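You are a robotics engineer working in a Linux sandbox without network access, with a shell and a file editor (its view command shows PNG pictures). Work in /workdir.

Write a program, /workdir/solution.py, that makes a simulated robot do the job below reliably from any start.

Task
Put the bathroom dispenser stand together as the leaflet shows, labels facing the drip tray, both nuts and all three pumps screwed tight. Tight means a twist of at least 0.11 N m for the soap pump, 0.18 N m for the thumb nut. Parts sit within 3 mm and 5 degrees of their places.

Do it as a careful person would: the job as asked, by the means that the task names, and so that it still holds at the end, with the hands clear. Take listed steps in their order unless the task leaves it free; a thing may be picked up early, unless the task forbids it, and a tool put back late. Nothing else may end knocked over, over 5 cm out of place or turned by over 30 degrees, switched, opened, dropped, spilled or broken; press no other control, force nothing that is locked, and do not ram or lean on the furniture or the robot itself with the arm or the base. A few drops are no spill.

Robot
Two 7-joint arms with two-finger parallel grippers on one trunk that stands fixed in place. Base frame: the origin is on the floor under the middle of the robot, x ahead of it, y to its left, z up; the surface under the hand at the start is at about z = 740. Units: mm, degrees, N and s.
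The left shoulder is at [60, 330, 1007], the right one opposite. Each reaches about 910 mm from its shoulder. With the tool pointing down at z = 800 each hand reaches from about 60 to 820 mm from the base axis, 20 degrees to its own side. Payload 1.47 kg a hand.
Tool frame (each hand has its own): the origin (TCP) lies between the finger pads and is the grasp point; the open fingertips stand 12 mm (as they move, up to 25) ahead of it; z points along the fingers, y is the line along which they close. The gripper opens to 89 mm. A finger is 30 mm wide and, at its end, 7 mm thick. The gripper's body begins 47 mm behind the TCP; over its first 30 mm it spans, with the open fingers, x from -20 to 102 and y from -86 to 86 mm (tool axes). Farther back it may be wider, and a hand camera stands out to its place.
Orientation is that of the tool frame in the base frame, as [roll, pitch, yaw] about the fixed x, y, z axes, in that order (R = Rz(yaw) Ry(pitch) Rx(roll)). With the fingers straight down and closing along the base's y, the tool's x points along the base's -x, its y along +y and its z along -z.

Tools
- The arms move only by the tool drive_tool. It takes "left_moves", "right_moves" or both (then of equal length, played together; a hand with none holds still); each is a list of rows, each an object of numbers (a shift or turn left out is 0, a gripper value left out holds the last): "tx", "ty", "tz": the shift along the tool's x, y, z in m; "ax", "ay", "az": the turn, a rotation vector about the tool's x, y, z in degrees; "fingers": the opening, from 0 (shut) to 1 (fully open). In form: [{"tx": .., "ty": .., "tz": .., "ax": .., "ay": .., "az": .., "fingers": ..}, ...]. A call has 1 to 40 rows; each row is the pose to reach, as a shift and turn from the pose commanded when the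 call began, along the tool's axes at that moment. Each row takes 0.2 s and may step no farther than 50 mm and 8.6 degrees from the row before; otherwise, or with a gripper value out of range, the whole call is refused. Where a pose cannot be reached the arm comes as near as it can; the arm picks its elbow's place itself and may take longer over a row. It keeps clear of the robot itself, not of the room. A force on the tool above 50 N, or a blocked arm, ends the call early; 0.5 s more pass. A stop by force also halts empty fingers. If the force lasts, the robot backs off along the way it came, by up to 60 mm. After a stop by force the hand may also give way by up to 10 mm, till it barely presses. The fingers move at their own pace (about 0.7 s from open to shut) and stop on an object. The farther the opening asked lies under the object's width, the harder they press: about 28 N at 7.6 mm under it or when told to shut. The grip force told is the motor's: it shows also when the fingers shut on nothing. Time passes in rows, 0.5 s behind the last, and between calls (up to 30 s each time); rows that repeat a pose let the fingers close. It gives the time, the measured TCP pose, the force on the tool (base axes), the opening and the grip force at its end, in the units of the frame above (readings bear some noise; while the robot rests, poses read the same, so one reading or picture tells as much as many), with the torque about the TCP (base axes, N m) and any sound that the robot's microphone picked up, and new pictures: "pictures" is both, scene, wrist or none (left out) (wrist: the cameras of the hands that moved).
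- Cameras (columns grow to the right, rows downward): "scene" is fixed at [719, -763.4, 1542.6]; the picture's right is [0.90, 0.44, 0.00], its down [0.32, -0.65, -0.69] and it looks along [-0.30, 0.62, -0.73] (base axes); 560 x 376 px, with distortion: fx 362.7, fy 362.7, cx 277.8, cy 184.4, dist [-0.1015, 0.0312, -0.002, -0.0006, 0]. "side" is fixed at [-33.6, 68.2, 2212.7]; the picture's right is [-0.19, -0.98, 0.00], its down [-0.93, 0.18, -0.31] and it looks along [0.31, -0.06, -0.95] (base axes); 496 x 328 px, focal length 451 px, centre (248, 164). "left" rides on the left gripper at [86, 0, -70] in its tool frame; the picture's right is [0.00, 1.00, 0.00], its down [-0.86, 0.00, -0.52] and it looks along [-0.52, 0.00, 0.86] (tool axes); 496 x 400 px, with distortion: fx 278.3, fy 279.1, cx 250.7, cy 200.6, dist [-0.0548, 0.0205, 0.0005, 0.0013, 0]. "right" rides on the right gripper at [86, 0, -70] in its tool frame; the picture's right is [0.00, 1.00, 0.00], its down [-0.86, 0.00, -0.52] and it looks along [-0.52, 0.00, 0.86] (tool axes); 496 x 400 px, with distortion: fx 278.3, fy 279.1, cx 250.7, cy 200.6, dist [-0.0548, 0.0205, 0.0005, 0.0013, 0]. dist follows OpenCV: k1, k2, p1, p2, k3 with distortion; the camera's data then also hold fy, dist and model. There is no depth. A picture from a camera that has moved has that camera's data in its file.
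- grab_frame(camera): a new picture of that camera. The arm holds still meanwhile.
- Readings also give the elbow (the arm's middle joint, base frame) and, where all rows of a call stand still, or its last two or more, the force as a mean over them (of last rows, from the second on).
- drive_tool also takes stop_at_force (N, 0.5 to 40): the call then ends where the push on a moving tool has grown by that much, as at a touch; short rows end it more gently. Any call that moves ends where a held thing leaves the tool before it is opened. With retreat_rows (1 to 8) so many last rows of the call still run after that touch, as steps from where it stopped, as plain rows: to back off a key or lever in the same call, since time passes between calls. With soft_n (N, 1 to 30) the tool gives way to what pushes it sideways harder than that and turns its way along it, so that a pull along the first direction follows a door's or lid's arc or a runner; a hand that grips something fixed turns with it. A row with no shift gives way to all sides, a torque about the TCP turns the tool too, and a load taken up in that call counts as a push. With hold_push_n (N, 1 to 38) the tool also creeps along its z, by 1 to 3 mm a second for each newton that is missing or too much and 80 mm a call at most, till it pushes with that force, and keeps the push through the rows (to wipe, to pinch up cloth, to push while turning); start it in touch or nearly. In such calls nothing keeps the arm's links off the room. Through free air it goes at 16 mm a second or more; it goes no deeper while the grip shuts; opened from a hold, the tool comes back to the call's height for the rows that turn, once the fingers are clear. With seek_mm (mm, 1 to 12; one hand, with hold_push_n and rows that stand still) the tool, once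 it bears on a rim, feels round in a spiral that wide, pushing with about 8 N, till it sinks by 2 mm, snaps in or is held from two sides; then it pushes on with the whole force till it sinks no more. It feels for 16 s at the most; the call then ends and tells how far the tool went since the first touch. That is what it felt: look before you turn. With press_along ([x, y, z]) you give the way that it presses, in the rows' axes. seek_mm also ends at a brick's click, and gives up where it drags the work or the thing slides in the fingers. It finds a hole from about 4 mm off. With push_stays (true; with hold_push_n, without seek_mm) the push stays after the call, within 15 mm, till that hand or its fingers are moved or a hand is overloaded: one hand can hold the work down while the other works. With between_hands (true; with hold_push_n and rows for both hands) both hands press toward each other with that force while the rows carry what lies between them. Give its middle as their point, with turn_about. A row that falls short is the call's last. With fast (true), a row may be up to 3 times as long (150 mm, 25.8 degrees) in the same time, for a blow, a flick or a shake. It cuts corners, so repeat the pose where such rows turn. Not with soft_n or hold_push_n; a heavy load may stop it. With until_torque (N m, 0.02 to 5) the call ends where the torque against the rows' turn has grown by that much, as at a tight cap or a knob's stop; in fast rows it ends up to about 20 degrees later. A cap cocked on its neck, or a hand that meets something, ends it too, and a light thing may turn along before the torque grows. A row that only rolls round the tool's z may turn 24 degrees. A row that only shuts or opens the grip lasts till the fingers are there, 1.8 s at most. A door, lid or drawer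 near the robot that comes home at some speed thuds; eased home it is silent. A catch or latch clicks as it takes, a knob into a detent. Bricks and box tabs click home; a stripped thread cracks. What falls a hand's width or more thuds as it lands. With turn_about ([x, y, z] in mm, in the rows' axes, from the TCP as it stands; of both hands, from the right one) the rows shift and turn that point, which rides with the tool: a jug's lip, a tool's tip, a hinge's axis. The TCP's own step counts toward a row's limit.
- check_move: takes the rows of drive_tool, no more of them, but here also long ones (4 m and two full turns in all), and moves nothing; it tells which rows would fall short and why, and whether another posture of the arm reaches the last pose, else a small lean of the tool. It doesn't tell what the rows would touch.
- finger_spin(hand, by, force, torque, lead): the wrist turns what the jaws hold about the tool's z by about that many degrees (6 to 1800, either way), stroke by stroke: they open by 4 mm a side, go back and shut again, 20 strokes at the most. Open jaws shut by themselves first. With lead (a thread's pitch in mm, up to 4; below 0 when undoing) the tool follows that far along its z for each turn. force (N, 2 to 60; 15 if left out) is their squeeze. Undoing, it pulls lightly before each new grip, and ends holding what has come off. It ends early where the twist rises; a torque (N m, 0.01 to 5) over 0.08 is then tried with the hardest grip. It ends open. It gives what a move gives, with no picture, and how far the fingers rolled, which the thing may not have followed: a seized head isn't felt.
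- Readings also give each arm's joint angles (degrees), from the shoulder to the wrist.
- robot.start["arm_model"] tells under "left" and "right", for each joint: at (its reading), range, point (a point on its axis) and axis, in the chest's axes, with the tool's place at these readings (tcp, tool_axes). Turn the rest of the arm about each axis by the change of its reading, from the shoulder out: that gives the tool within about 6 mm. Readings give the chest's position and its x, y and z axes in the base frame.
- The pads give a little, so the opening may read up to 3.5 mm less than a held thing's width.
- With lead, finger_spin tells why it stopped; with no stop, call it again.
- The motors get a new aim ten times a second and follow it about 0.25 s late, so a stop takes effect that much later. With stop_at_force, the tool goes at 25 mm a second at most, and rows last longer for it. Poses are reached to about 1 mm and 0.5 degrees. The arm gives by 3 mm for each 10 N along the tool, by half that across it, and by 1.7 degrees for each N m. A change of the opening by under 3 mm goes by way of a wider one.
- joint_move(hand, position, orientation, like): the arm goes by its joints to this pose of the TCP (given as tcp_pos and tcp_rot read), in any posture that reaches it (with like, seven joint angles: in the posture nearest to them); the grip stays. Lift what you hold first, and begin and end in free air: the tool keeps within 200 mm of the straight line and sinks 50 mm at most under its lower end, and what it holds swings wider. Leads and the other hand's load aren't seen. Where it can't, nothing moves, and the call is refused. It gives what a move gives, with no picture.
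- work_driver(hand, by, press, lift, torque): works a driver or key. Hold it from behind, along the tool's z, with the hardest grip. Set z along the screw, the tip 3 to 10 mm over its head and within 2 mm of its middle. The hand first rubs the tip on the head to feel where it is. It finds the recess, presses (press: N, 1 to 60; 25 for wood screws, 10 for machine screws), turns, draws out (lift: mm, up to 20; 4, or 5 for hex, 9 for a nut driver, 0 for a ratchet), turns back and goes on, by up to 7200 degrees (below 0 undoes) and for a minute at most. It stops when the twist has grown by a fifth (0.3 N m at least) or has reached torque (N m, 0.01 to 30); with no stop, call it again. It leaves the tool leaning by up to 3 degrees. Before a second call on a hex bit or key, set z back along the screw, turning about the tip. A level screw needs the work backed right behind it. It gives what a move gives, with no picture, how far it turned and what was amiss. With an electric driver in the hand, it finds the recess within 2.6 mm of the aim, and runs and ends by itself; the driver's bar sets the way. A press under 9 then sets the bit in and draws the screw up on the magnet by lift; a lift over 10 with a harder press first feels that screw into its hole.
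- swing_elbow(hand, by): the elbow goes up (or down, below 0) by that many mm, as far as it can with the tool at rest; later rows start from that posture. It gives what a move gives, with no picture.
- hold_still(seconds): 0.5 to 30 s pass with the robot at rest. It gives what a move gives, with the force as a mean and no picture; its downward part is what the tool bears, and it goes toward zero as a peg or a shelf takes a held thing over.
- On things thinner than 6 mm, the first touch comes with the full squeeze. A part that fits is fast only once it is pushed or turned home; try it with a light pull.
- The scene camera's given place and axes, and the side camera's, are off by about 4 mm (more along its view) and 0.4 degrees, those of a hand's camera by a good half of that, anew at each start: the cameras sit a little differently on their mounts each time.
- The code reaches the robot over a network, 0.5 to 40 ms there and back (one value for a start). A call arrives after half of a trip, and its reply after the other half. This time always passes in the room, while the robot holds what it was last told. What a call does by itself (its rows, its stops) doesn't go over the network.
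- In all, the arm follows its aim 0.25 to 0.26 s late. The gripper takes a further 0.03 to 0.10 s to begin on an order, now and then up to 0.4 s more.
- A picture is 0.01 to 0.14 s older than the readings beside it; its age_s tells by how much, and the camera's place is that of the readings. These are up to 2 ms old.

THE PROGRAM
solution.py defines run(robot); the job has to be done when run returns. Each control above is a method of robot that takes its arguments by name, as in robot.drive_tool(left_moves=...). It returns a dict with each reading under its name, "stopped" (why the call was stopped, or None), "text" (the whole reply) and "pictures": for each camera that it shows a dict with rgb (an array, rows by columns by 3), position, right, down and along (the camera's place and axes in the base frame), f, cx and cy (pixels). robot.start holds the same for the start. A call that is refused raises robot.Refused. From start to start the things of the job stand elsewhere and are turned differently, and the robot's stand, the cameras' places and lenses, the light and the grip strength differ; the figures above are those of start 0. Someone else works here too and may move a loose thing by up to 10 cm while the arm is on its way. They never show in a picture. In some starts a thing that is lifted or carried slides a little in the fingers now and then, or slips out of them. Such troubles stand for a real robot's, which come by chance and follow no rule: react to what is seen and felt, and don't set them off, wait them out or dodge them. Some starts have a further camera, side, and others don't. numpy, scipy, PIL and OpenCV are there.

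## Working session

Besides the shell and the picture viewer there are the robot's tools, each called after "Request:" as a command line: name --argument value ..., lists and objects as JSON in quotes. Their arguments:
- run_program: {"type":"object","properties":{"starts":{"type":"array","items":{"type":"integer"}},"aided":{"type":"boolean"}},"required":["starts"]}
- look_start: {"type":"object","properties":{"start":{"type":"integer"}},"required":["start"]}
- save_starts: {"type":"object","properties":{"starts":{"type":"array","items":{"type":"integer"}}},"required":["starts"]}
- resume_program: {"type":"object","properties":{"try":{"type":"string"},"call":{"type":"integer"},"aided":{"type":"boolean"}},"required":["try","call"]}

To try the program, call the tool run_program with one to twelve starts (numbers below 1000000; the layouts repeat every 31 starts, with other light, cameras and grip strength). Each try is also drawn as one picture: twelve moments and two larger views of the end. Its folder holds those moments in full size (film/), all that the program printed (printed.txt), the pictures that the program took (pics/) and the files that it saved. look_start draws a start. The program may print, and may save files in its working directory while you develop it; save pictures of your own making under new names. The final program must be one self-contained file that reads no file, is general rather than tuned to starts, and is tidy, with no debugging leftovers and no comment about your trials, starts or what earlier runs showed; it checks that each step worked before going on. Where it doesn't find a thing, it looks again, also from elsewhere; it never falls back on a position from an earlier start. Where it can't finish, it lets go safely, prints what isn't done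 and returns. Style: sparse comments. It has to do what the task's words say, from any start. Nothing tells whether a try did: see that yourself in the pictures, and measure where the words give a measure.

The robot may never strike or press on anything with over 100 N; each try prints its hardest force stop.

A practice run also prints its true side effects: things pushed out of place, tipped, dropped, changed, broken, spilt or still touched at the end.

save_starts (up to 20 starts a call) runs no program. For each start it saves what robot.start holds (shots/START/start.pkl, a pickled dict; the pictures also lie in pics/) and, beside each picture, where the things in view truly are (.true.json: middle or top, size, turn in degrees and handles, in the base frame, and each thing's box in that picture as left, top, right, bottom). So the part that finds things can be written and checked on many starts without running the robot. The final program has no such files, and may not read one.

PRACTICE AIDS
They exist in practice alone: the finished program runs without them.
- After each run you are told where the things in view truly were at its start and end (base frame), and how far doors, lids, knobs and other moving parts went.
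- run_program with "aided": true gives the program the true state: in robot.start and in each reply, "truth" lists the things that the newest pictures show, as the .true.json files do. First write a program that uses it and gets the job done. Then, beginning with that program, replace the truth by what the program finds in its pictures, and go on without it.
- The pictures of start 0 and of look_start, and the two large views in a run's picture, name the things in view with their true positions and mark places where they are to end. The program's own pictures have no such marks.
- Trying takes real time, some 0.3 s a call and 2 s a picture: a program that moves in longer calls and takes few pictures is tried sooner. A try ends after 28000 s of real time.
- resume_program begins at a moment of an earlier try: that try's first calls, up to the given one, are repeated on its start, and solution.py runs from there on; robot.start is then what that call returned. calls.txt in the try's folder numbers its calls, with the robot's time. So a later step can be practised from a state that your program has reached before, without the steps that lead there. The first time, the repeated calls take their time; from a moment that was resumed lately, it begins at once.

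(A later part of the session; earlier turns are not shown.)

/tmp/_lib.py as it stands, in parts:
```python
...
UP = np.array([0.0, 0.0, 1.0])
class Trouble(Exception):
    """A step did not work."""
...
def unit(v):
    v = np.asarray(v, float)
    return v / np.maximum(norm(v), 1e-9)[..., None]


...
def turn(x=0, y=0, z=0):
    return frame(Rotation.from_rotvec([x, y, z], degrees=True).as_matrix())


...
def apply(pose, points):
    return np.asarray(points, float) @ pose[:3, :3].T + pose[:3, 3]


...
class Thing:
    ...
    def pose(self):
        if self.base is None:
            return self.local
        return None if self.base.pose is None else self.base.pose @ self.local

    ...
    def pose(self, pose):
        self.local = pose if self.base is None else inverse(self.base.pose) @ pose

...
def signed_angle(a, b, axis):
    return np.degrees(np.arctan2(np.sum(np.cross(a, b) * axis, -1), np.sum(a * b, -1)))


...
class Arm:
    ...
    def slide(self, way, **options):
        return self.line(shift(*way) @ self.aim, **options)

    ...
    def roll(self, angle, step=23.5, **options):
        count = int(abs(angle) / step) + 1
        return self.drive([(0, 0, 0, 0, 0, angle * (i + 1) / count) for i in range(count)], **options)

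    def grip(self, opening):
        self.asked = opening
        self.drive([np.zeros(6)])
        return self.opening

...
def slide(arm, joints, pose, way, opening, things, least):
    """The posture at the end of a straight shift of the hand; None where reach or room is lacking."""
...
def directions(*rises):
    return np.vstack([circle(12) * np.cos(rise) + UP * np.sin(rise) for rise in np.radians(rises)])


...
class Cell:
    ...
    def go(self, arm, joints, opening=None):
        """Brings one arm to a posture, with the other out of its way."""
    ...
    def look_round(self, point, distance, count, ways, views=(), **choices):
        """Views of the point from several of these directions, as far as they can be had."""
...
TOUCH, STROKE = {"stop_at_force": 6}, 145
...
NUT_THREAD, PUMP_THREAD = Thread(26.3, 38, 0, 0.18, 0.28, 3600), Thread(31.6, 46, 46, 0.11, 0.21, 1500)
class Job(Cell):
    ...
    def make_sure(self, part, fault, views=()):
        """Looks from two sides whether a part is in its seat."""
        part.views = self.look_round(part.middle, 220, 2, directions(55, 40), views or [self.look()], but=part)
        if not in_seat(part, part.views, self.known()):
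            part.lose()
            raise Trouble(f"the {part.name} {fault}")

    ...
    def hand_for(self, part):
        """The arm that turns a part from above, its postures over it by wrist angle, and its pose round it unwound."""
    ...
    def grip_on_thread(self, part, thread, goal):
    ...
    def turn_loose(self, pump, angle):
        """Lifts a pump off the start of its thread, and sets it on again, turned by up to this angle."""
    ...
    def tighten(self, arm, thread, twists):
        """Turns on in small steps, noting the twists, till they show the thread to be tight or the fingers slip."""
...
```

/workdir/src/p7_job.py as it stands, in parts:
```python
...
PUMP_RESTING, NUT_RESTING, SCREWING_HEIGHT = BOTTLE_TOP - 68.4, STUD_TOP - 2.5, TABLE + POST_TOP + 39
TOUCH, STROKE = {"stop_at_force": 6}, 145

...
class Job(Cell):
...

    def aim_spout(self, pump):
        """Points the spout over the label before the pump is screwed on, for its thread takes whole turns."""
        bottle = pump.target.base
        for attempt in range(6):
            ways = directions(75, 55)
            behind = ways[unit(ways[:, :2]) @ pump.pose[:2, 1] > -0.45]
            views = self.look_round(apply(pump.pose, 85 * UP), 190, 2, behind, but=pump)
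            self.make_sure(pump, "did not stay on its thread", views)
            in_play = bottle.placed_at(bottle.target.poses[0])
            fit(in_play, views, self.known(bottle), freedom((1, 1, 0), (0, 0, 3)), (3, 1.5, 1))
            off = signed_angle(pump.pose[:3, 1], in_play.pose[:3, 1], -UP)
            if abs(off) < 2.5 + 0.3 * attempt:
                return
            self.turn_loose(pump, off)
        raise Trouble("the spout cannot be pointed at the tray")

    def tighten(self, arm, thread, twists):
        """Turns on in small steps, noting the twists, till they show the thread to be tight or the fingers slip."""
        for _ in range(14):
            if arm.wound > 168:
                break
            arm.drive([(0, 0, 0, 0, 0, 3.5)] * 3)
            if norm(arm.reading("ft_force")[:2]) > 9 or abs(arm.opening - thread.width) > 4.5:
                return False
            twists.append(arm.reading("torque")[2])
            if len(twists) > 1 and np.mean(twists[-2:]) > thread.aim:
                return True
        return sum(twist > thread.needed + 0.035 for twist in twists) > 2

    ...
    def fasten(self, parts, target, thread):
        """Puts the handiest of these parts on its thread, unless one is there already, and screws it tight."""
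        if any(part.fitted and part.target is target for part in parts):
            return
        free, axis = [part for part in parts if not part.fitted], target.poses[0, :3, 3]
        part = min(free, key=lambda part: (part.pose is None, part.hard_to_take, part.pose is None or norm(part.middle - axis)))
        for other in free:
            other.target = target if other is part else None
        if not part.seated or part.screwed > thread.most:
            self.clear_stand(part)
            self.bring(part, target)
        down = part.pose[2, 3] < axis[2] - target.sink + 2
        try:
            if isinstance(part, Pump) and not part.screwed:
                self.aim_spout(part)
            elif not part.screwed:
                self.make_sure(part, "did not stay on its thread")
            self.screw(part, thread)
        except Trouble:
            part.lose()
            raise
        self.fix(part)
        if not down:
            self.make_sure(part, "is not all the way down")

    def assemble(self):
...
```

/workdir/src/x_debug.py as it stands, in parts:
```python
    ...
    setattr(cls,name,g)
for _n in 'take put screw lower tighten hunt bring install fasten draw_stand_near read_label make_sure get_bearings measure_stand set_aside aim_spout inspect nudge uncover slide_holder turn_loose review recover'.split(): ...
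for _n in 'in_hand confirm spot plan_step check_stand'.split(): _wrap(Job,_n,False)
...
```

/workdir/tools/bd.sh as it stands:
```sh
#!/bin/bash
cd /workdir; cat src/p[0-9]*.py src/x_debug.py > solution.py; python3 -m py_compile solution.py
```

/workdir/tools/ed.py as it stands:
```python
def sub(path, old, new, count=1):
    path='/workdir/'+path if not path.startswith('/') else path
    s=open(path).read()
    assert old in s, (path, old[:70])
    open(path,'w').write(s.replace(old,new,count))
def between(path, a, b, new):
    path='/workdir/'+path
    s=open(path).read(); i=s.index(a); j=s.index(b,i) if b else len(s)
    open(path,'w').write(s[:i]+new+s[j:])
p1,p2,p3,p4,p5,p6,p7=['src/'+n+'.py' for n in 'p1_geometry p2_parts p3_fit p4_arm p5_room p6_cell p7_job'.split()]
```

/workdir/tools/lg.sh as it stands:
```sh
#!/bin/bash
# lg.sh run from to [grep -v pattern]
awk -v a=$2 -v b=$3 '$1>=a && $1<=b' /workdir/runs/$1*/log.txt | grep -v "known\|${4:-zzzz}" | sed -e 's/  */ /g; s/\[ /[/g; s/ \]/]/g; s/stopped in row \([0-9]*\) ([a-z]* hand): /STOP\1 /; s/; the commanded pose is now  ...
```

```bash
cd /workdir; export OMP_NUM_THREADS=1 OPENBLAS_NUM_THREADS=1; cat > /tmp/e.py <<'E'
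exec(open('/workdir/tools/ed.py').read())
between(p7,"    def aim_spout(","    def tighten(",'''    def spout_error(self, pump, fault):
        """Makes sure of a pump on its bottle; gives the clockwise turn that would point its spout at the tray."""
        ways = directions(75, 55)
        behind = ways[unit(ways[:, :2]) @ pump.pose[:2, 1] > -0.45]
        self.make_sure(pump, fault, self.look_round(apply(pump.pose, 85 * UP), 190, 2, behind, but=pump))
        return signed_angle(pump.pose[:3, 1], self.stand.pose[:3, 1], -UP)

    def aim_spout(self, pump):
        """Points the spout at the tray before the pump is screwed on, for its thread takes whole turns."""
        for attempt in range(6):
            off = self.spout_error(pump, "did not stay on its thread") - SPOUT_DRIFT
            if abs(off) < 2.3 + 0.3 * attempt:
                return
            self.turn_loose(pump, off)
        raise Trouble("the spout cannot be pointed at the tray")

    def trim_spout(self, pump):
        """Turns a tight pump a little with its bottle, if the spout has ended up askew."""
        off = self.spout_error(pump, "is not all the way down")
        if abs(off) > 3.5:
            arm, posture, centre = self.hand_for(pump)
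            start = (signed_angle(centre[:3, 0], pump.pose[:3, 1], -UP) + 90) % 180 - 90
            self.go(arm, posture(start), PUMP_THREAD.opening)
            self.grip_on_thread(pump, PUMP_THREAD, centre @ turn(z=start))
            arm.roll(2.5 * np.sign(off))
            arm.grip(PUMP_THREAD.opening)
            arm.slide(60 * UP)

''')
sub(p7,'''TOUCH, STROKE = {"stop_at_force": 6}, 145''','''TOUCH, STROKE, SPOUT_DRIFT = {"stop_at_force": 6}, 145, 0.6''')
sub(p7,'''        if not down:
            self.make_sure(part, "is not all the way down")
''','''        if isinstance(part, Pump) and not down:
            self.trim_spout(part)
        elif not down:
            self.make_sure(part, "is not all the way down")
''')
sub('/workdir/src/x_debug.py',"nudge uncover","nudge spout_error trim_spout uncover")
E
python3 /tmp/e.py; tools/bd.sh; W=200 tools/lg.sh 035_start176 405 460 "look\|support\|best_fit\|evidence\| fit \|install" | sed 's/q\[[^]]*\]//' | head -60
```

```text
 405 660.4 > r d1 [-0.5 0.4 -0.7 0 0 0] {f6} @[553.3 -2.1 894.7]  F[-0.4 0.2 0.1] T[-0.02, 0.01, 0.01] w31.4
 406 661.1 > r d1 [-0.1 -0.4 0.3 0 0 0] {f6} @[552.5 -3.3 894.3]  F[0.4 0 0.1] T[0.04, 0.01, 0.0] w31.4
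 407 661.8 > r d1 [3.7 1.1 3 0 0 0] {f6} @[554 -1.8 889.9]  F[0.2 0.7 -0.3] T[0.0, 0.0, -0.01] w31.4
 408 662.5 > r d1 [-1.2 -1.2 -0.7 0 0 0] {f6} @[552.6 -2.7 891.4]  F[0.2 0 -0.1] T[0.04, -0.03, 0.01] w31.4
 409 664.0 > r d6 [15 0.2 14.5 0 0 0] {f6} @[552.8 -2.6 884.4]  F[-0.2 -0.4 0.8] T[0.02, 0.08, -0.03] w31.4 STOP5  changed by as much as was asked; the commanded pose now lies
 409 664.0 = lower True 
 410 664.9 > r d1 [0 0 0 0 0 0] @[552.5 -1.4 884.2]  F[0.5 -0.3 -0.2] T[0.03, 0.0, 0.02] w39.7
 411 666.0 > r d3 [-1.2 -0.2 -60 0 0 0] @[536.2 36.6 926.3]  F[0 0.3 0.5] T[0.03, -0.04, 0.0] w39.7
 411 666.0 = put soap pump [567.4 -14.4 851] yaw98.1 | true [569.0, -14.0, 955.0] 100.0 0 err[-1.6 -0.4 -104] 
 411 666.0 = bring soap pump [567.4 -14.4 851] yaw98.1 | true [569.0, -14.0, 955.0] 100.0 0 err[-1.6 -0.4 -104] 
 411 666.0 aim_spout soap pump [567.4 -14.4 851] yaw98.1 | true [569.0, -14.0, 955.0] 100.0 0 err[-1.6 -0.4 -104]
 412 668.1 > r d6 [-84.5 -1.5 -13.2 -3.8 30.2 -5.7] @[553.3 -11.5 996]  F[0.5 -0.3 -0.4] T[0.0, -0.01, -0.01] w0.1
 414 669.2 > r swing0 {'by': 300} @[553 -10.8 995.6]  F[0.2 -0.2 0.7] T[-0.02, 0.02, 0.0] w0.1 right hand out of reach, approached as far as the arm can: row 1
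 415 671.5 > r d8 [-75.2 0 56.9 0 50 0] @[598.5 -85.4 962.2]  F[-0.3 -0.1 0] T[-0.01, 0.0, 0.0] w0.1
 416 671.5 make_sure soap pump [567.4 -14.4 851] yaw98.1 | true [569.0, -16.0, 851.0] 101.0 0 err[-1.6 1.6 0] did not stay on its thread
 416 671.5 settle_upright 0.38 soap pump [567.9 -15.4 850.5] yaw99.9 | true [569.0, -16.0, 851.0] 101.0 0 err[-1.1 0.6 -0.5]
 416 671.5 in_seat True 
 416 671.5 = make_sure soap pump [567.9 -15.4 850.5] yaw99.9 | true [569.0, -16.0, 851.0] 101.0 0 err[-1.1 0.6 -0.5] 
 416 671.5 turn_loose soap pump [567.9 -15.4 850.5] yaw99.9 | true [569.0, -16.0, 851.0] 101.0 0 err[-1.1 0.6 -0.5] 152.40
 417 672.9 > r swing0 {'by': 300} @[598.5 -85.7 962.8]  F[0.6 0 1.1] T[-0.04, -0.04, 0.03] w0.1 right hand out of reach, approached as far as the arm can: row 1
 418 677.0 > r d17 [51 -0.2 65.8 -32.7 -22.8 106.4] @[557.9 -18.2 936.9]  F[-0.7 0 0] T[0.0, 0.02, 0.01] w45.5
 419 679.4 > r d2 [0.1 0.2 46 0 0 0] {f6} @[558.9 -18 890.7]  F[-0.4 0.7 -0.1] T[-0.02, 0.02, -0.01] w45.5
 420 680.1 > r d1 [0.1 -1 3.7 0 0 0] {f6} @[558.7 -17 887]  F[0.3 0.8 0.3] T[-0.06, 0.0, -0.01] w45.5
 421 681.5 > r d1 [0 0 0 0 0 0] @[558.5 -17.5 886.5]  F[0.3 -0.1 0] T[0.01, 0.04, 0.01] w31.8
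 422 682.2 > r d1 [0 0 -5 0 0 0] @[558.1 -17.5 888.6]  F[-0.6 0.6 -1.1] T[0.01, 0.01, -0.05] w31.8
 423 683.4 > r d3 [0 0 0 0 0 -25] @[558.9 -17.2 892]  F[-0.8 0.2 -0.4] T[-0.04, 0.0, -0.01] w31.8
 424 684.5 > r d3 [0 0 -8 0 0 0] {f6} @[559.2 -16.1 899.3]  F[-0.3 1.2 -0.4] T[-0.01, 0.01, -0.01] w31.8
 425 686.4 > r d7 [0 0 0 0 0 147.7] @[558.9 -16.1 898.8]  F[-0.3 0 -0.7] T[-0.01, 0.02, 0.0] w31.8
 425 686.4 lower 2.50 True
 426 687.1 > r d1 [0.9 -0.4 3.3 0 0 0] {f6} @[560 -16.9 895.1]  F[0.6 -0.1 0.2] T[0.0, 0.01, -0.01] w31.8
 427 687.9 > r d1 [0.4 0.9 -1.6 0 -0.3 -0.3] {f6} @[558.2 -18 897.5]  F[-0.2 -0.3 -0.6] T[0.02, -0.05, -0.02] w31.8
 428 688.6 > r d1 [-0.8 -0.2 0.4 0 0 0] {f6} @[559.3 -17.5 897.7]  F[-0.3 0.5 -0.7] T[-0.01, -0.02, 0.03] w31.8
 429 689.3 > r d1 [-0.2 0.4 0.5 0 0 0] {f6} @[557.8 -16.4 896.5]  F[0.1 0 -0.2] T[-0.02, -0.03, 0.01] w31.8
 430 690.0 > r d1 [0.1 -0.8 -0.4 0 0 0] {f6} @[557.9 -16.5 896.5]  F[0.5 0.1 -0.4] T[-0.02, 0.03, 0.0] w31.8
 431 690.7 > r d1 [0.1 -0.7 -0.4 0 0 0] {f6} @[559.3 -17.6 897.6]  F[-0.7 -0.1 -0.2] T[-0.04, 0.0, -0.02] w31.8
 432 692.3 > r d7 [0.1 0 24.6 0 0 0] {f6} @[559.7 -16.5 886.2]  F[-0.7 -0.6 0.8] T[0.01, 0.01, 0.0] w31.8 STOP5  changed by as much as was asked; the commanded pose now lies on 
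 432 692.3 = lower True 
 433 693.2 > r d1 [0 0 0 0 0 0] @[559.7 -16.5 886.2]  F[0.5 -1 0.9] T[0.0, -0.01, -0.01] w46.0
 434 694.3 > r d3 [-0.2 -0.1 -60 0 0 0] @[556.8 -18.1 947.5]  F[0 -0.5 -0.8] T[0.0, -0.01, -0.02] w46.0
 434 694.3 = turn_loose soap pump [555.3 -25.4 850.5] yaw-22.9 | true [569.0, -16.0, 851.0] 101.0 0 err[-13.7 -9.4 -0.5] 
 435 697.3 > r d11 [-48.1 64.9 -16.1 15.5 31.8 -51.3] @[518.3 52.7 963.8]  F[0.2 -0.1 0.4] T[0.0, 0.02, -0.04] w0.1
 437 699.5 > r d7 [61.1 15.6 5.3 9.9 -29.3 -28.7] @[530.1 -2.1 992.7]  F[0.4 -0.3 0.1] T[0.02, 0.01, -0.02] w0.1
 438 699.5 make_sure soap pump [555.3 -25.4 850.5] yaw-22.9 | true [556.0, -27.0, 851.0] -22.0 0 err[-0.7 1.6 -0.5] did not stay on its thread
 438 699.5 settle_upright 0.38 soap pump [556.3 -26.3 851.4] yaw-21.5 | true [556.0, -27.0, 851.0] -22.0 0 err[0.3 0.7 0.4]
 438 699.5 in_seat True 
 438 699.5 = make_sure soap pump [556.3 -26.3 851.4] yaw-21.5 | true [556.0, -27.0, 851.0] -22.0 0 err[0.3 0.7 0.4] 
 438 699.5 turn_loose soap pump [556.3 -26.3 851.4] yaw-21.5 | true [556.0, -27.0, 851.0] -22.0 0 err[0.3 0.7 0.4] 30.04
 439 703.3 > r d14 [28.2 0.2 57.5 3.5 -3.1 -98.4] @[559.5 -16.8 938.1]  F[0.3 0.5 1] T[-0.03, 0.06, 0.02] w45.8
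 440 705.6 > r d2 [-0.1 0.2 46 0 0 0] {f6} @[559.4 -18.5 890.9]  F[-0.4 0.1 0] T[0.01, -0.03, 0.03] w45.8
 441 706.3 > r d1 [0.8 0 3.9 0 0 0] {f6} @[559.5 -18.7 887.4]  F[0.3 0 0.1] T[0.02, -0.02, 0.01] w45.8
 442 707.3 > r d1 [0 0 0 0 0 0] @[559.5 -18.7 887.6]  F[0.1 0.1 0.4] T[-0.03, -0.01, -0.01] w32.0
 443 708.0 > r d1 [0 0 -5 0 0 0] @[558.8 -18.7 889.5]  F[-0.5 -0.5 -1] T[0.04, -0.06, -0.01] w32.0
 444 709.1 > r d3 [0 0 0 0 0 -25] @[559.2 -17.9 892]  F[-0.8 -0.7 0.3] T[-0.01, 0.01, 0.0] w32.0
 445 710.2 > r d3 [0 0 -8 0 0 0] {f6} @[558.9 -17.9 899.7]  F[0.4 0.4 -0.4] T[0.01, 0.03, 0.01] w32.0
 446 711.3 > r d3 [0 0 0 0 0 55] @[559 -17.8 900.5]  F[0.5 0.2 0] T[-0.01, -0.01, 0.01] w32.0
 446 711.3 lower 2.50 True
 447 712.1 > r d1 [-0.7 0.4 3.1 0 0 0] {f6} @[558.2 -17.9 897.9]  F[0.2 -0.7 -0.6] T[0.0, 0.0, 0.02] w32.0
 448 712.8 > r d1 [0.9 0.6 0.7 0 0 0] {f6} @[559.4 -17.7 896.6]  F[-0.1 0.3 -0.4] T[-0.03, 0.0, -0.03] w32.0
 449 713.5 > r d1 [0.1 0.2 -0.3 0.3 0.2 0.3] {f6} @[559.6 -19 896.5]  F[-0.7 -0.8 -0.9] T[0.03, 0.0, 0.04] w32.0
 450 714.2 > r d1 [0.6 -0.6 -0.3 0 0 0] {f6} @[560.8 -17.1 897.6]  F[-0.5 0.4 -0.7] T[0.03, -0.01, -0.01] w32.0
```

```bash
cd /workdir; sed -n 1,150p src/p1_geometry.py; cat src/p[0-9]*.py > /tmp/clean.py; python3 -m pyflakes /tmp/clean.py 2>&1 | head; awk 'length>125' /tmp/clean.py | wc -l; grep -n "#" /tmp/clean.py | cut -c1-170
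```

```text
"""Assembles the bathroom dispenser stand. Units: mm, degrees, N; poses are 4 x 4 matrices."""
import collections
import contextlib
import copy
import functools
import itertools

import cv2
import numpy as np
from scipy import ndimage
from scipy.spatial.transform import Rotation

TABLE = 740.0
OPEN = 89.0
UP = np.array([0.0, 0.0, 1.0])


class Trouble(Exception):
    """A step did not work."""


# ---------------------------------------------------------------- poses

def norm(v):
    v = np.asarray(v)
    return np.sqrt(np.einsum("...i,...i", v, v))


def unit(v):
    v = np.asarray(v, float)
    return v / np.maximum(norm(v), 1e-9)[..., None]


def frame(axes=np.eye(3), origin=(0, 0, 0)):
    pose = np.eye(4)
    pose[:3, :3], pose[:3, 3] = axes, origin
    return pose


def shift(x=0, y=0, z=0):
    return frame(origin=(x, y, z))


def turn(x=0, y=0, z=0):
    return frame(Rotation.from_rotvec([x, y, z], degrees=True).as_matrix())


def upright(x, y, yaw=0, z=TABLE):
    return shift(x, y, z) @ turn(z=yaw)


def inverse(pose):
    return frame(pose[:3, :3].T, -pose[:3, :3].T @ pose[:3, 3])


def apply(pose, points):
    return np.asarray(points, float) @ pose[:3, :3].T + pose[:3, 3]


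def rotation_between(a, b):
    return Rotation.from_matrix(b[:3, :3] @ a[:3, :3].T).as_rotvec(degrees=True)


def yaw_of(pose):
    return np.degrees(np.arctan2(pose[1, 0], pose[0, 0]))


def angle_between(a, b):
    return np.degrees(np.arccos(np.clip(unit(a) @ unit(b), -1, 1)))


def nudged(pose, twist):
    """The pose shifted, and turned about its own origin, in base axes."""
    return frame(turn(*twist[3:])[:3, :3] @ pose[:3, :3], pose[:3, 3] + twist[:3])


def turn_about(point, **angles):
    return shift(*point) @ turn(**angles) @ shift(*-np.array(point))


def ramp(values, low, high):
    return np.clip((values - low) / (high - low), 0, 1)


def blend(a, b, part):
    return nudged(a, part * np.r_[b[:3, 3] - a[:3, 3], rotation_between(a, b)])


def aimed(z, x):
    """Axes with this z, and with x as near to the given one as can be."""
    z = unit(z)
    y = unit(np.cross(z, x))
    return np.c_[np.cross(y, z), y, z]


def lattice(*axes):
    return np.array(list(itertools.product(*axes)), float)


# ---------------------------------------------------------------- solids
# An outline is a set of rows: point, normal of the plane through eye and edge, tone.
# The tone is -1 where the inside is darker than the outside, 1 where lighter, else 0.

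NO_EDGES = np.zeros((0, 7))


def edge_rows(points, tangents, outward, eye, tone):
    normals = unit(np.cross(points - eye, tangents))
    normals *= np.where(np.sum(normals * outward, -1) < 0, -1, 1)[:, None]
    return np.c_[points, normals, np.full(len(points), tone)]


def line_rows(a, b, outward, eye, tone, gap):
    count = max(1, int(norm(b - a) / gap))
    parts = (np.arange(count)[:, None] + 0.5) / count
    return edge_rows(a + parts * (b - a), b - a, outward, eye, tone)


def circle(count):
    angles = np.arange(count) * 2 * np.pi / count
    return np.c_[np.cos(angles), np.sin(angles), np.zeros(count)]


class Box:
    def __init__(self, x, y, z, tone=0, fillet=0, edges=True, hollow=0):
        spans = np.array([s if np.ndim(s) else (-s, s) for s in (x, y, z)], float)
        self.mid, self.half = spans.mean(1), np.ptp(spans, axis=1) / 2
        self.tone, self.fillet, self.edges = tone, fillet, edges
        self.corners = self.mid + self.half * lattice(*[(-1, 1)] * 3)
        opaque = self.half - min(0.4 + 0.6 * fillet, 0.8 * self.half.min())
        self.opaque = self.mid - opaque, self.mid + opaque - hollow * UP

    def distance(self, points):
        d = np.abs(points - self.mid) - self.half
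        return norm(np.maximum(d, 0)) + np.minimum(d.max(-1), 0)

    def entry(self, eye, rays):
        """The multiple of each ray at which it enters; infinite where it misses."""
        a, b = ((corner - eye) / rays for corner in self.opaque)
        enter = np.maximum(np.minimum(a, b).max(1), 0)
        return np.where(enter < np.maximum(a, b).min(1), enter, np.inf)

    def outline(self, eye, gap):
        rows, core, axes = [NO_EDGES], self.half - self.fillet, np.eye(3)
        for k, si, sj in itertools.product(range(3 * self.edges), (-1, 1), (-1, 1)):
            ni, nj = si * axes[k - 1], sj * axes[k - 2]
            mid, along = self.mid + (ni + nj) * core, axes[k] * core
            facing = sum(n @ (eye - mid) > 0 for n in (ni, nj))
            if facing == 1 or facing == 2 and not self.fillet:
                new = line_rows(mid - along, mid + along, ni + nj, eye, self.tone * (facing == 1), gap)
python3.13: No module named pyflakes
3
22:# ---------------------------------------------------------------- poses
100:# ---------------------------------------------------------------- solids
101:# An outline is a set of rows: point, normal of the plane through eye and edge, tone.
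102:# The tone is -1 where the inside is darker than the outside, 1 where lighter, else 0.
349:# ---------------------------------------------------------------- the things
350:# Each stands on its own z = 0. On the stand, x runs from the first bottle to the last
351:# and -y points to the tray. A bottle's label and a pump's spout also look along -y.
352:# A hold is: a point between the pads, the way they close, the width, how far past it the tips may go, and a cost.
498:# ---------------------------------------------------------------- pictures
948:# ---------------------------------------------------------------- arms
1170:# ---------------------------------------------------------------- room to move
1171:# Hands and arms are clouds of balls: rows of x, y, z and radius.
1314:# ---------------------------------------------------------------- plans for moving a thing
1499:# ---------------------------------------------------------------- plans for dragging
1607:# ---------------------------------------------------------------- moving about and finding things
1867:# ---------------------------------------------------------------- the job
1872:# The width in the grip, the opening and lift between strokes, the twists needed and aimed at, and the most turning.
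2314:            # The bottle has turned along within its play, and is turned back to the middle of it.
```

Request:
run_program --starts '[200,201,202,204,205]' --aided true

```text
start 200: the program ran to its end; ended at 1193 s after 718 calls; force stops 0; side effects: none; picture: runs/036_start200/film.png
truly, at the start (base frame, mm): dispenser stand middle [609.0, 32.0, 803.0], turned -96.0 degrees; shampoo bottle middle [505.0, 263.0, 798.0], turned -117.0 degrees; conditioner bottle middle [577.0, 492.0, 798.0], turned 74.0 degrees; body wash bottle middle [459.0, 82.0, 798.0], turned -149.0 degrees; lock bar middle [669.0, 351.0, 757.0], turned -100.0 degrees; drip tray middle [664.0, -410.0, 748.0], turned -35.0 degrees; soap pump middle [552.0, -212.0, 758.0], turned -40.0 degrees; soap pump middle [817.0, -113.0, 762.0], turned -152.0 degrees; soap pump middle [681.0, -405.0, 751.0], turned -20.0 degrees; thumb nut middle [784.0, 23.0, 749.0], turned 26.0 degrees; thumb nut middle [435.0, -38.0, 749.0], turned -119.0 degrees
truly, at the end (base frame, mm): dispenser stand middle [608.0, 32.0, 803.0], turned -96.0 degrees; shampoo bottle middle [638.0, 99.0, 810.0], turned -94.0 degrees; conditioner bottle middle [630.0, 29.0, 810.0], turned -96.0 degrees; body wash bottle middle [623.0, -40.0, 810.0], turned -96.0 degrees; lock bar middle [630.0, 29.0, 851.0], turned -96.0 degrees; drip tray middle [578.0, 35.0, 760.0], turned 84.0 degrees; soap pump middle [628.0, 102.0, 845.0], turned -107.0 degrees; soap pump middle [620.0, 30.0, 845.0], turned -95.0 degrees; soap pump middle [613.0, -39.0, 845.0], turned -97.0 degrees; thumb nut middle [643.0, 155.0, 863.0], turned -33.0 degrees; thumb nut middle [617.0, -96.0, 863.0], turned -179.0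 degrees
the soap pump slipped out
g0:86 i34:62 i71:38 i94:37 i120:31 i142:31 f166:139 f251:135 f333:117 r380:26 f397:162 f502:152 f602:136 t1193 cpu154 mem574

start 201: the program ran to its end; ended at 351 s after 200 calls; force stops 0; side effects: none; picture: runs/036_start201/film.png
truly, at the start (base frame, mm): dispenser stand middle [532.0, 90.0, 803.0], turned -91.0 degrees; shampoo bottle middle [464.0, 305.0, 798.0], turned 29.0 degrees; conditioner bottle middle [369.0, 350.0, 798.0], turned -142.0 degrees; body wash bottle middle [391.0, 486.0, 798.0], turned 92.0 degrees; lock bar middle [644.0, 394.0, 757.0], turned -109.0 degrees; drip tray middle [390.0, -118.0, 748.0], turned -76.0 degrees; soap pump middle [374.0, 3.0, 758.0], turned 109.0 degrees; soap pump middle [367.0, -36.0, 770.0], turned 21.0 degrees; soap pump middle [656.0, -217.0, 752.0], turned -4.0 degrees; thumb nut middle [639.0, 73.0, 749.0], turned 15.0 degrees; thumb nut middle [656.0, -75.0, 749.0], turned -105.0 degrees; pump holder middle [582.0, -210.0, 779.0], turned -90.0 degrees
truly, at the end (base frame, mm): dispenser stand middle [532.0, 90.0, 803.0], turned -91.0 degrees; shampoo bottle middle [557.0, 160.0, 810.0], turned -92.0 degrees; conditioner bottle middle [555.0, 89.0, 810.0], turned -91.0 degrees; body wash bottle middle [553.0, 19.0, 810.0], turned -91.0 degrees; lock bar middle [554.0, 89.0, 851.0], turned -91.0 degrees; drip tray middle [502.0, 91.0, 760.0], turned -91.0 degrees; soap pump middle [371.0, 12.0, 755.0], turned 70.0 degrees; soap pump middle [356.0, 2.0, 794.0], turned 41.0 degrees; soap pump middle [656.0, -217.0, 752.0], turned -4.0 degrees; thumb nut middle [639.0, 73.0, 749.0], turned 15.0 degrees; thumb nut middle [656.0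, -75.0, 749.0], turned -105.0 degrees
the lock bar does not go home
the lock bar cannot be set down
the lock bar cannot be set down
the lock bar cannot be set down
the lock bar cannot be set down
Not in place: lock bar, soap pump, soap pump, soap pump, thumb nut, thumb nut
g0:89 i35:32 i57:38 i78:40 i107:39 i131:101 r191:0 r192:0 r193:0 r194:0 t351 cpu63 mem363

start 202: the program ran to its end; ended at 1279 s after 806 calls; force stops 0; side effects: none; picture: runs/036_start202/film.png
truly, at the start (base frame, mm): dispenser stand middle [552.0, -100.0, 803.0], turned -81.0 degrees; shampoo bottle middle [695.0, 44.0, 798.0], turned -97.0 degrees; conditioner bottle middle [724.0, 152.0, 798.0], turned -37.0 degrees; body wash bottle middle [690.0, -134.0, 798.0], turned -125.0 degrees; lock bar middle [561.0, 221.0, 757.0], turned -64.0 degrees; drip tray middle [446.0, -458.0, 748.0], turned 146.0 degrees; soap pump middle [464.0, -438.0, 770.0], turned -119.0 degrees; soap pump middle [737.0, -340.0, 758.0], turned 118.0 degrees; soap pump middle [548.0, -319.0, 758.0], turned 98.0 degrees; thumb nut middle [409.0, -149.0, 749.0], turned -51.0 degrees; thumb nut middle [711.0, -218.0, 749.0], turned 100.0 degrees; bar rest middle [561.0, 221.0, 747.0], turned -64.0 degrees
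truly, at the end (base frame, mm): dispenser stand middle [551.0, -100.0, 803.0], turned -81.0 degrees; shampoo bottle middle [562.0, -28.0, 810.0], turned -81.0 degrees; conditioner bottle middle [573.0, -97.0, 810.0], turned -81.0 degrees; body wash bottle middle [585.0, -166.0, 810.0], turned -81.0 degrees; lock bar middle [572.0, -96.0, 851.0], turned -81.0 degrees; drip tray middle [521.0, -104.0, 760.0], turned -80.0 degrees; soap pump middle [575.0, -167.0, 845.0], turned -80.0 degrees; soap pump middle [563.0, -99.0, 845.0], turned -80.0 degrees; soap pump middle [552.0, -30.0, 845.0], turned -80.0 degrees; thumb nut middle [553.0, 28.0, 863.0], turned -34.0 degrees; thumb nut middle [594.0, -221.0, 863.0], turned 62.0 degrees
the soap pump slipped out
the conditioner slipped out
the conditioner slipped out
g0:89 i35:24 r43:27 i61:38 i79:36 i102:16 r111:69 i154:58 r182:18 i197:53 i226:41 i254:35 f280:134 f366:145 f460:146 f565:132 f661:197 t1279 cpu152 mem617

start 204: the program ran to its end; ended at 1116 s after 718 calls; force stops 0; side effects: none; picture: runs/036_start204/film.png
truly, at the start (base frame, mm): dispenser stand middle [642.0, 34.0, 803.0], turned -80.0 degrees; shampoo bottle middle [480.0, 348.0, 798.0], turned 46.0 degrees; conditioner bottle middle [580.0, 498.0, 798.0], turned 12.0 degrees; body wash bottle middle [484.0, 269.0, 798.0], turned 129.0 degrees; lock bar middle [668.0, 361.0, 757.0], turned -90.0 degrees; drip tray middle [428.0, -152.0, 748.0], turned 90.0 degrees; soap pump middle [873.0, -227.0, 763.0], turned -150.0 degrees; soap pump middle [595.0, -367.0, 758.0], turned 125.0 degrees; soap pump middle [540.0, -210.0, 752.0], turned -97.0 degrees; thumb nut middle [885.0, -248.0, 749.0], turned -99.0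 degrees; thumb nut middle [499.0, -71.0, 749.0], turned -153.0 degrees; bar rest middle [668.0, 361.0, 747.0], turned -90.0 degrees
truly, at the end (base frame, mm): dispenser stand middle [605.0, 36.0, 803.0], turned -78.0 degrees; shampoo bottle middle [613.0, 110.0, 810.0], turned -76.0 degrees; conditioner bottle middle [626.0, 41.0, 810.0], turned -78.0 degrees; body wash bottle middle [640.0, -27.0, 810.0], turned -78.0 degrees; lock bar middle [626.0, 40.0, 851.0], turned -78.0 degrees; drip tray middle [575.0, 30.0, 760.0], turned 102.0 degrees; soap pump middle [603.0, 108.0, 845.0], turned -81.0 degrees; soap pump middle [630.0, -30.0, 845.0], turned -77.0 degrees; soap pump middle [616.0, 39.0, 845.0], turned -78.0 degrees; thumb nut middle [652.0, -82.0, 863.0], turned -79.0 degrees; thumb nut middle [601.0, 164.0, 863.0], turned -167.0 degrees
g0:86 d34:36 i52:29 i75:31 i93:36 i118:34 i137:28 f156:172 f282:189 f402:172 f522:124 f609:162 t1116 cpu95 mem559

start 205: the program ran to its end; ended at 1160 s after 695 calls; force stops 0; side effects: none; picture: runs/036_start205/film.png
truly, at the start (base frame, mm): dispenser stand middle [722.0, 66.0, 803.0], turned 10.0 degrees; shampoo bottle middle [700.0, 318.0, 798.0], turned -114.0 degrees; conditioner bottle middle [544.0, 240.0, 798.0], turned 177.0 degrees; body wash bottle middle [527.0, 63.0, 798.0], turned 8.0 degrees; lock bar middle [782.0, 327.0, 757.0], turned -88.0 degrees; drip tray middle [615.0, -412.0, 748.0], turned -175.0 degrees; soap pump middle [581.0, -261.0, 759.0], turned -111.0 degrees; soap pump middle [691.0, -118.0, 771.0], turned -143.0 degrees; soap pump middle [649.0, -239.0, 758.0], turned -49.0 degrees; thumb nut middle [529.0, -207.0, 749.0], turned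 -107.0 degrees; thumb nut middle [681.0, -153.0, 749.0], turned 87.0 degrees
truly, at the end (base frame, mm): dispenser stand middle [624.0, 121.0, 803.0], turned 44.0 degrees; shampoo bottle middle [559.0, 89.0, 810.0], turned 44.0 degrees; conditioner bottle middle [609.0, 137.0, 810.0], turned 44.0 degrees; body wash bottle middle [659.0, 186.0, 810.0], turned 44.0 degrees; lock bar middle [609.0, 136.0, 851.0], turned -136.0 degrees; drip tray middle [646.0, 100.0, 760.0], turned -136.0 degrees; soap pump middle [666.0, 179.0, 845.0], turned 46.0 degrees; soap pump middle [566.0, 81.0, 845.0], turned 45.0 degrees; soap pump middle [616.0, 130.0, 845.0], turned 45.0 degrees; thumb nut middle [518.0, 49.0, 863.0], turned -117.0 degrees; thumb nut middle [699.0, 225.0, 863.0], turned 105.0 degrees
g0:86 d31:88 i82:37 i107:46 i131:33 i152:35 i175:64 f210:131 f292:155 f386:137 f474:151 f578:175 t1160 cpu115 mem566
```

```bash
cd /workdir; W=200 tools/lg.sh 036_start201 131 200 "look\|support\|best_fit\|evidence\|install" | sed 's/q\[[^]]*\]//; s/ T\[[^]]*\]//' | cut -c1-170| head -110
```

```text
 131 238.7 settle_upright 0.48 body wash [553.4 19.3 810.2] yaw-91.5 | true [553.0, 19.0, 810.0] -91.0 0 err[0.4 0.3 0.2]
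 131 238.7 fit 0.66 body wash [552.9 19.1 810.1] yaw-91.5 tilt0.8 | true [553.0, 19.0, 810.0] -91.0 0 err[-0.1 0.1 0.1]
 131 238.7 in_seat True 
 131 238.7 = make_sure body wash [553.4 19.3 810.2] yaw-91.5 | true [553.0, 19.0, 810.0] -91.0 0 err[0.4 0.3 0.2] 
 131 238.7 read_label body wash [553.4 19.3 810.5] yaw-91.5 | true [553.0, 19.0, 810.0] -91.0 0 err[0.4 0.3 0.5]
 131 238.7 = read_label body wash [553.4 19.3 810.5] yaw-91.5 | true [553.0, 19.0, 810.0] -91.0 0 err[0.4 0.3 0.5] 
 131 238.7 bring lock bar [650.4 398 743] yaw70.3 | true [644.0, 394.0, 757.0] -109.0 0 err[6.4 4 -14]
 131 238.7 = plan_step lock bar [650.4 398 743] yaw70.3 | true [644.0, 394.0, 757.0] -109.0 0 err[6.4 4 -14] 
 132 243.2 > l d13 [-85.7 377.8 162.3 -18.9 26.9 -68.5] @[650.1 399.4 839]  F[0.7 0.7 0.4] w51.5
 133 243.2 = confirm True lock bar [647.7 401.9 743] yaw70.5 | true [644.0, 394.0, 757.0] -109.0 0 err[3.7 7.9 -14] 
 133 243.2 take lock bar [647.7 401.9 743] yaw70.5 | true [644.0, 394.0, 757.0] -109.0 0 err[3.7 7.9 -14] pick(left w38 at[0 0 25.1] z[0 0 -1] lift[0 0 45])
 134 244.3 > l d1 [-2.6 3.7 0 0 0 -0.2] @[648.6 402.5 840]  F[0.6 0.8 0.6] w51.5
 135 247.7 > l d3 [0 0 70 0 0 0] {f6} @[646.9 402.2 770.8]  F[-0.1 -0.3 0.9] w51.5
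 136 248.4 > l d1 [0 -0.9 5.7 0 0 0] {f6} @[648.1 402.3 765.6]  F[-0.4 -0.4 0.5] w51.5
 137 249.4 > l d1 [0 0 0 0 0 0] @[648.1 402.3 765.8]  F[-0.3 0.3 -0.4] w37.6
 138 251.7 > l d2 [0 0 -45 0 0 0] {f14} @[647.2 403.3 809.7]  F[0.2 -0.2 -1.2] w37.6
 138 251.7 = take lock bar [646.8 403 786.9] yaw70.5 tilt0.1 | true [644.0, 394.0, 757.0] -109.0 0 err[2.8 9 29.9] 
 138 251.7 put lock bar [646.8 403 786.9] yaw70.5 tilt0.1 | true [644.0, 394.0, 757.0] -109.0 0 err[2.8 9 29.9] grasp([0 0 25.1] z[0.0, 0.0, -1.0]) place([554.1 90.2 848]
 139 255.7 > l d13 [325 -14.8 -118.7 0 0 -18.3] @[552.8 89.5 928.1]  F[1.2 0.1 -2.3] w37.6
 140 255.7 = in_hand True lock bar [553.1 83.3 915.9] yaw88.9 tilt1.3 | true [553.0, 81.0, 920.0] -92.0 0 err[0.1 2.3 -4.1] [6.1 -0.4 -9.9] 
 140 255.7 = check_stand 
 141 257.3 > l d2 [-6.2 0.5 12 0 1.2 0.4] @[552.3 97.2 917.1]  F[1.1 0.2 -1.2] w37.6
 141 257.3 lower 4 False
 142 259.0 > l d2 [-0.6 0 28 0 0 0] {f6} @[552.7 96.9 888.7]  F[0.8 0.6 -2] w37.6
 143 259.7 > l d1 [0.2 -0.8 0.4 0 0 0] {f6} @[554 97 888]  F[0.4 0 -1.4] w37.6
 144 260.4 > l d1 [-0.2 0.8 2.6 0 0 0] {f6} @[553.1 97.1 885.3]  F[0.1 0.2 -1.8] w37.6
 145 261.2 > l d1 [0.3 -0.5 0.2 0 0 0] {f6} @[553.1 97.2 885.4]  F[0.1 -0.5 -1.4] w37.6
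 146 261.9 > l d1 [0.4 -0.5 0.2 0 0 0] {f6} @[553.2 97.2 885.4]  F[-0.6 0.8 -2.4] w37.6
 147 262.6 > l d1 [0.4 -0.4 0.2 0 0 0] {f6} @[554.1 97.5 885]  F[0.3 0 -1.5] w37.6
 148 263.4 > l d1 [0.6 0.2 0 0 0 0] {f6} @[554.3 96.4 884.5]  F[0 -0.2 -0.7] w37.6
 149 264.1 > l d1 [-1.8 1.2 2.4 0 0 0] {f6} @[552.5 98.2 882.3]  F[-0.1 -0.5 -2.2] w37.6
 150 264.8 > l d1 [1.3 -1.1 0.2 0 0 0] {f6} @[554 97.3 882.1]  F[-0.1 -0.4 -1.4] w37.6
 151 265.6 > l d1 [0.5 0.1 0 0 0 0] {f6} @[554.6 96 882.4]  F[0.1 0 -1.4] w37.6
 152 266.3 > l d1 [-0.4 0.6 0.2 0 0 0] {f6} @[553.1 97.1 881.8]  F[0.9 0.2 -1.2] w37.6
 153 267.0 > l d1 [0.3 -0.5 -0.2 0 0 0] {f6} @[554.4 96.2 882.3]  F[0.3 -0.2 -1.4] w37.6
 154 267.8 > l d1 [-0.3 0.4 0.2 0 0 0] {f6} @[554.3 96.3 882.3]  F[-0.4 -0.2 -1.4] w37.6
 155 268.9 > l d9 [-0.7 0 33.2 0 0 0] {f6} @[554.6 96.1 880.8]  F[-0.2 0.2 0] w37.6 STOP3  changed by as much as was asked; the commanded pose now lies on 
 155 268.9 = lower False 
 156 269.9 > l d2 [0.1 0.8 -35.3 -0.1 0.3 0.1] @[553.8 98.2 916.4]  F[-0.5 0.6 -1.7] w37.6
 157 269.9 = in_hand True lock bar [553.6 89.5 906.9] yaw88.4 tilt0.6 | true [554.0, 89.0, 908.0] -92.0 1 err[-0.4 0.5 -1.1] [8.4 -0.1 -12.4] 
 157 269.9 = check_stand 
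 158 271.0 > l d1 [-2.2 -0.3 2.5 0.1 -0.2 -0.4] @[554.5 100.1 914]  F[1 0.2 -2.1] w37.6
 158 271.0 lower 4 True
 159 272.7 > l d2 [-0.5 0 28 0 0 0] {f6} @[554.2 99.5 886.5]  F[-0.9 0.9 -1.6] w37.6
 160 273.4 > l d1 [0.5 0 0.7 0.3 -0.4 -0.4] {f6} @[554.5 98.8 885.6]  F[-0.7 0.2 -1.4] w37.6
 161 274.1 > l d1 [-0.5 0 2.3 -0.3 0.4 0.4] {f6} @[554.2 99.9 882.7]  F[-0.9 -0.2 -1.4] w37.6
 162 274.9 > l d1 [0.8 0 0.1 -0.1 -0.2 -0.5] {f6} @[554.6 99 883.2]  F[-0.4 -0.2 -1.2] w37.6
 163 275.6 > l d1 [-0.8 0 2.9 0.1 0.2 0.5] {f6} @[553.7 99 879.6]  F[0.4 0.5 -1] w37.6
 164 277.1 > l d9 [-0.6 0.1 33 0 0 0] {f6} @[554.1 99 871.6]  F[-1 0 0.5] w37.6 STOP5  changed by as much as was asked; the commanded pose now lies on the 
 165 294.2 > l d2 [0 0 0 0 0 0] {'hp': 9, 'seek_mm': 4, '} @[556.1 98.1 871.3]  F[-12.1 4.2 9] w37.6 the left tool went since the first touch: [2.1, -0.9, 0
 165 294.2 = lower False 
 166 295.1 > l d2 [0.1 2.4 -42.2 0.7 0 -0.2] @[558.1 99.3 912.1]  F[-0.2 0.1 -1.2] w37.6
 167 295.1 = in_hand True lock bar [558 90.1 902.6] yaw89.1 tilt0.2 | true [558.0, 90.0, 903.0] -91.0 0 err[0 0.1 -0.4] [8.9 0 -12.3] 
 167 295.1 = check_stand 
 167 295.1 lower 4 True
 168 297.4 > l d2 [-1.1 0 28 0 0.4 0.1] {f6} @[558.5 98.5 883.5]  F[0 -0.3 -1.2] w37.6
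 169 298.1 > l d1 [0 0 0 0 0 0] @[558.4 98.3 883.9]  F[-0.4 -0.5 -1.8] w37.6
 170 298.8 > l d1 [-1 4.1 -1.6 0 0 0] {f6} @[554.4 99.4 885.3]  F[0 -0.2 -1.1] w37.6
 171 299.6 > l d1 [0 0 0 0 0 0] @[554.3 99.6 884.8]  F[-0.5 0.2 -2.2] w37.6
 172 300.3 > l d1 [0.1 0 2.3 -0.1 -0.4 0] {f6} @[554.2 99.3 882.6]  F[0.9 0.1 -1.7] w37.6
 173 301.0 > l d1 [-0.1 0 3 0 0 0] {f6} @[553.9 99.4 879.2]  F[-0.1 -0.4 -1] w37.6
 174 302.5 > l d9 [-0.8 0 32.7 0 0 0] {f6} @[554.5 99.3 871.6]  F[-0.8 -1.3 1.2] w37.6 STOP5  changed by as much as was asked; the commanded pose now lies o
 175 309.2 > l d2 [0 0 0 0 0 0] {'hp': 9, 'seek_mm': 4, '} @[553.6 100.2 872]  F[1.2 -0.2 -1.9] w37.6 the left tool went since the first touch: [-1.2, 0.7, 
 175 309.2 = lower False 
 176 310.1 > l d2 [1.9 -1.3 -41.5 -0.8 -0.1 0] @[552.9 99.2 912.7]  F[0.8 -0.2 -1.8] w37.6
 177 310.1 = in_hand True lock bar [552.8 89.9 903.3] yaw88.7 tilt0.3 | true [553.0, 90.0, 904.0] -91.0 0 err[-0.2 -0.1 -0.7] [9 -0.1 -12.4] 
 177 310.1 = check_stand 
 177 310.1 lower 4 True
 178 312.5 > l d2 [-0.8 0.2 28 0 0 0] {f6} @[554 99.7 885]  F[-0.1 0.4 -1.5] w37.6
 179 313.2 > l d1 [-0.1 0 3 0 0 0] {f6} @[554 99.2 882.4]  F[0.3 0.4 -1.3] w37.6
 180 314.0 > l d1 [-0.2 -0.1 0 -0.4 -0.2 -0.1] {f6} @[554.6 100.2 882.1]  F[0.8 0.2 -1.4] w37.6
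 181 314.7 > l d1 [0.5 0.3 -0.2 0 0 0] {f6} @[553.3 100 882.5]  F[0.3 0 -0.4] w37.6
 182 315.4 > l d1 [0.4 -0.6 0 0 0 0] {f6} @[553.5 98.7 882.1]  F[0.4 0.1 -2.2] w37.6
 183 316.2 > l d1 [-0.5 -0.4 -0.3 0 0 0] {f6} @[554.8 99 882.6]  F[0.4 -0.2 -2] w37.6
 184 316.9 > l d1 [-0.3 0.5 0.1 0 0 0] {f6} @[554.3 100.4 881.9]  F[0.3 0.2 -0.8] w37.6
 185 317.6 > l d1 [0 0.4 3.4 0.4 0.2 0.1] {f6} @[553.3 100 878.9]  F[1.4 0.3 -0.9] w37.6
 186 318.4 > l d1 [0.4 -0.6 -0.4 0 0 0] {f6} @[553.6 98.8 879.6]  F[0.8 -1.1 -1.6] w37.6
 187 319.1 > l d1 [-0.5 -0.4 0.1 0 0 0] {f6} @[554.2 99.3 880.1]  F[-0.3 -0.7 -1.3] w37.6
 188 320.6 > l d9 [-0.8 0 33.6 0 0 0] {f6} @[554.3 99.5 871.6]  F[0.6 0.7 0.5] w37.6 STOP5  changed by as much as was asked; the commanded pose now lies o
 189 337.8 > l d2 [0 0 0 0 0 0] {'hp': 9, 'seek_mm': 4, '} @[554.6 97.8 871.3]  F[-3.3 0.8 12.9] w37.6 the left tool went since the first touch: [0.0, -1.8
 189 337.8 = lower False 
 190 338.7 > l d2 [-1.2 0.6 -42.2 0.2 0.8 0.8] @[555.7 101.1 907.6]  F[-0.2 1 -1.2] w37.6
 191 339.4 > l d1 [0 0 0 0 0 0] @[555.9 101.2 907.3]  F[0.2 -0.5 -2.1] w37.6
 191 339.4 !! put the lock bar does not go home
 191 339.4 !! bring the lock bar does not go home
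 191 339.4 recover
 191 339.4 set_aside
 192 339.4 = in_hand True lock bar [555.6 92.3 897.6] yaw88.5 tilt0.5 | true [556.0, 92.0, 898.0] -91.0 1 err[-0.4 0.3 -0.4] [-0.4 0.2 0.2] 
 192 339.4 !! set_aside the lock bar cannot be set down
 192 339.4 !! recover the lock bar cannot be set down
 192 339.4 recover
 192 339.4 set_aside
 193 339.4 = in_hand True lock bar [555.6 92.3 897.7] yaw88.5 tilt0.5 | true [556.0, 92.0, 898.0] -91.0 1 err[-0.4 0.3 -0.3] [0 0 0] 
 193 339.4 !! set_aside the lock bar cannot be set down
 193 339.4 !! recover the lock bar cannot be set down
 193 339.4 recover
 193 339.4 set_aside
 194 339.4 = in_hand True lock bar [555.7 92.3 897.6] yaw88.5 tilt0.5 | true [556.0, 92.0, 898.0] -91.0 1 err[-0.3 0.3 -0.4] [0 0 0] 
 194 339.4 !! set_aside the lock bar cannot be set down
 194 339.4 !! recover the lock bar cannot be set down
 194 339.4 recover
 194 339.4 set_aside
 195 339.4 = in_hand True lock bar [555.7 92.3 897.6] yaw88.5 tilt0.5 | true [556.0, 92.0, 898.0] -91.0 1 err[-0.3 0.3 -0.4] [0 0 0] 
 195 339.4 !! set_aside the lock bar cannot be set down
 195 339.4 !! recover the lock bar cannot be set down
 195 339.4 set_aside
 196 339.4 = in_hand True lock bar [555.7 92.3 897.7] yaw88.5 tilt0.5 | true [556.0, 92.0, 898.0] -91.0 1 err[-0.3 0.3 -0.3] [0 0 0] 
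 196 339.4 !! set_aside the lock bar cannot be set down
 197 343.9 > l d13 [-7.3 -1 299.9 0 0 0] {f6} @[556.4 100.3 881.3]  F[-0.5 0.6 0.4] w37.6 STOP2  changed by as much as was asked; the commanded pose now li
 198 344.8 > l d1 [0 0 0 0 0 0] @[555.9 100.7 880.9]  F[0.4 0.2 -0.7] w51.2
```

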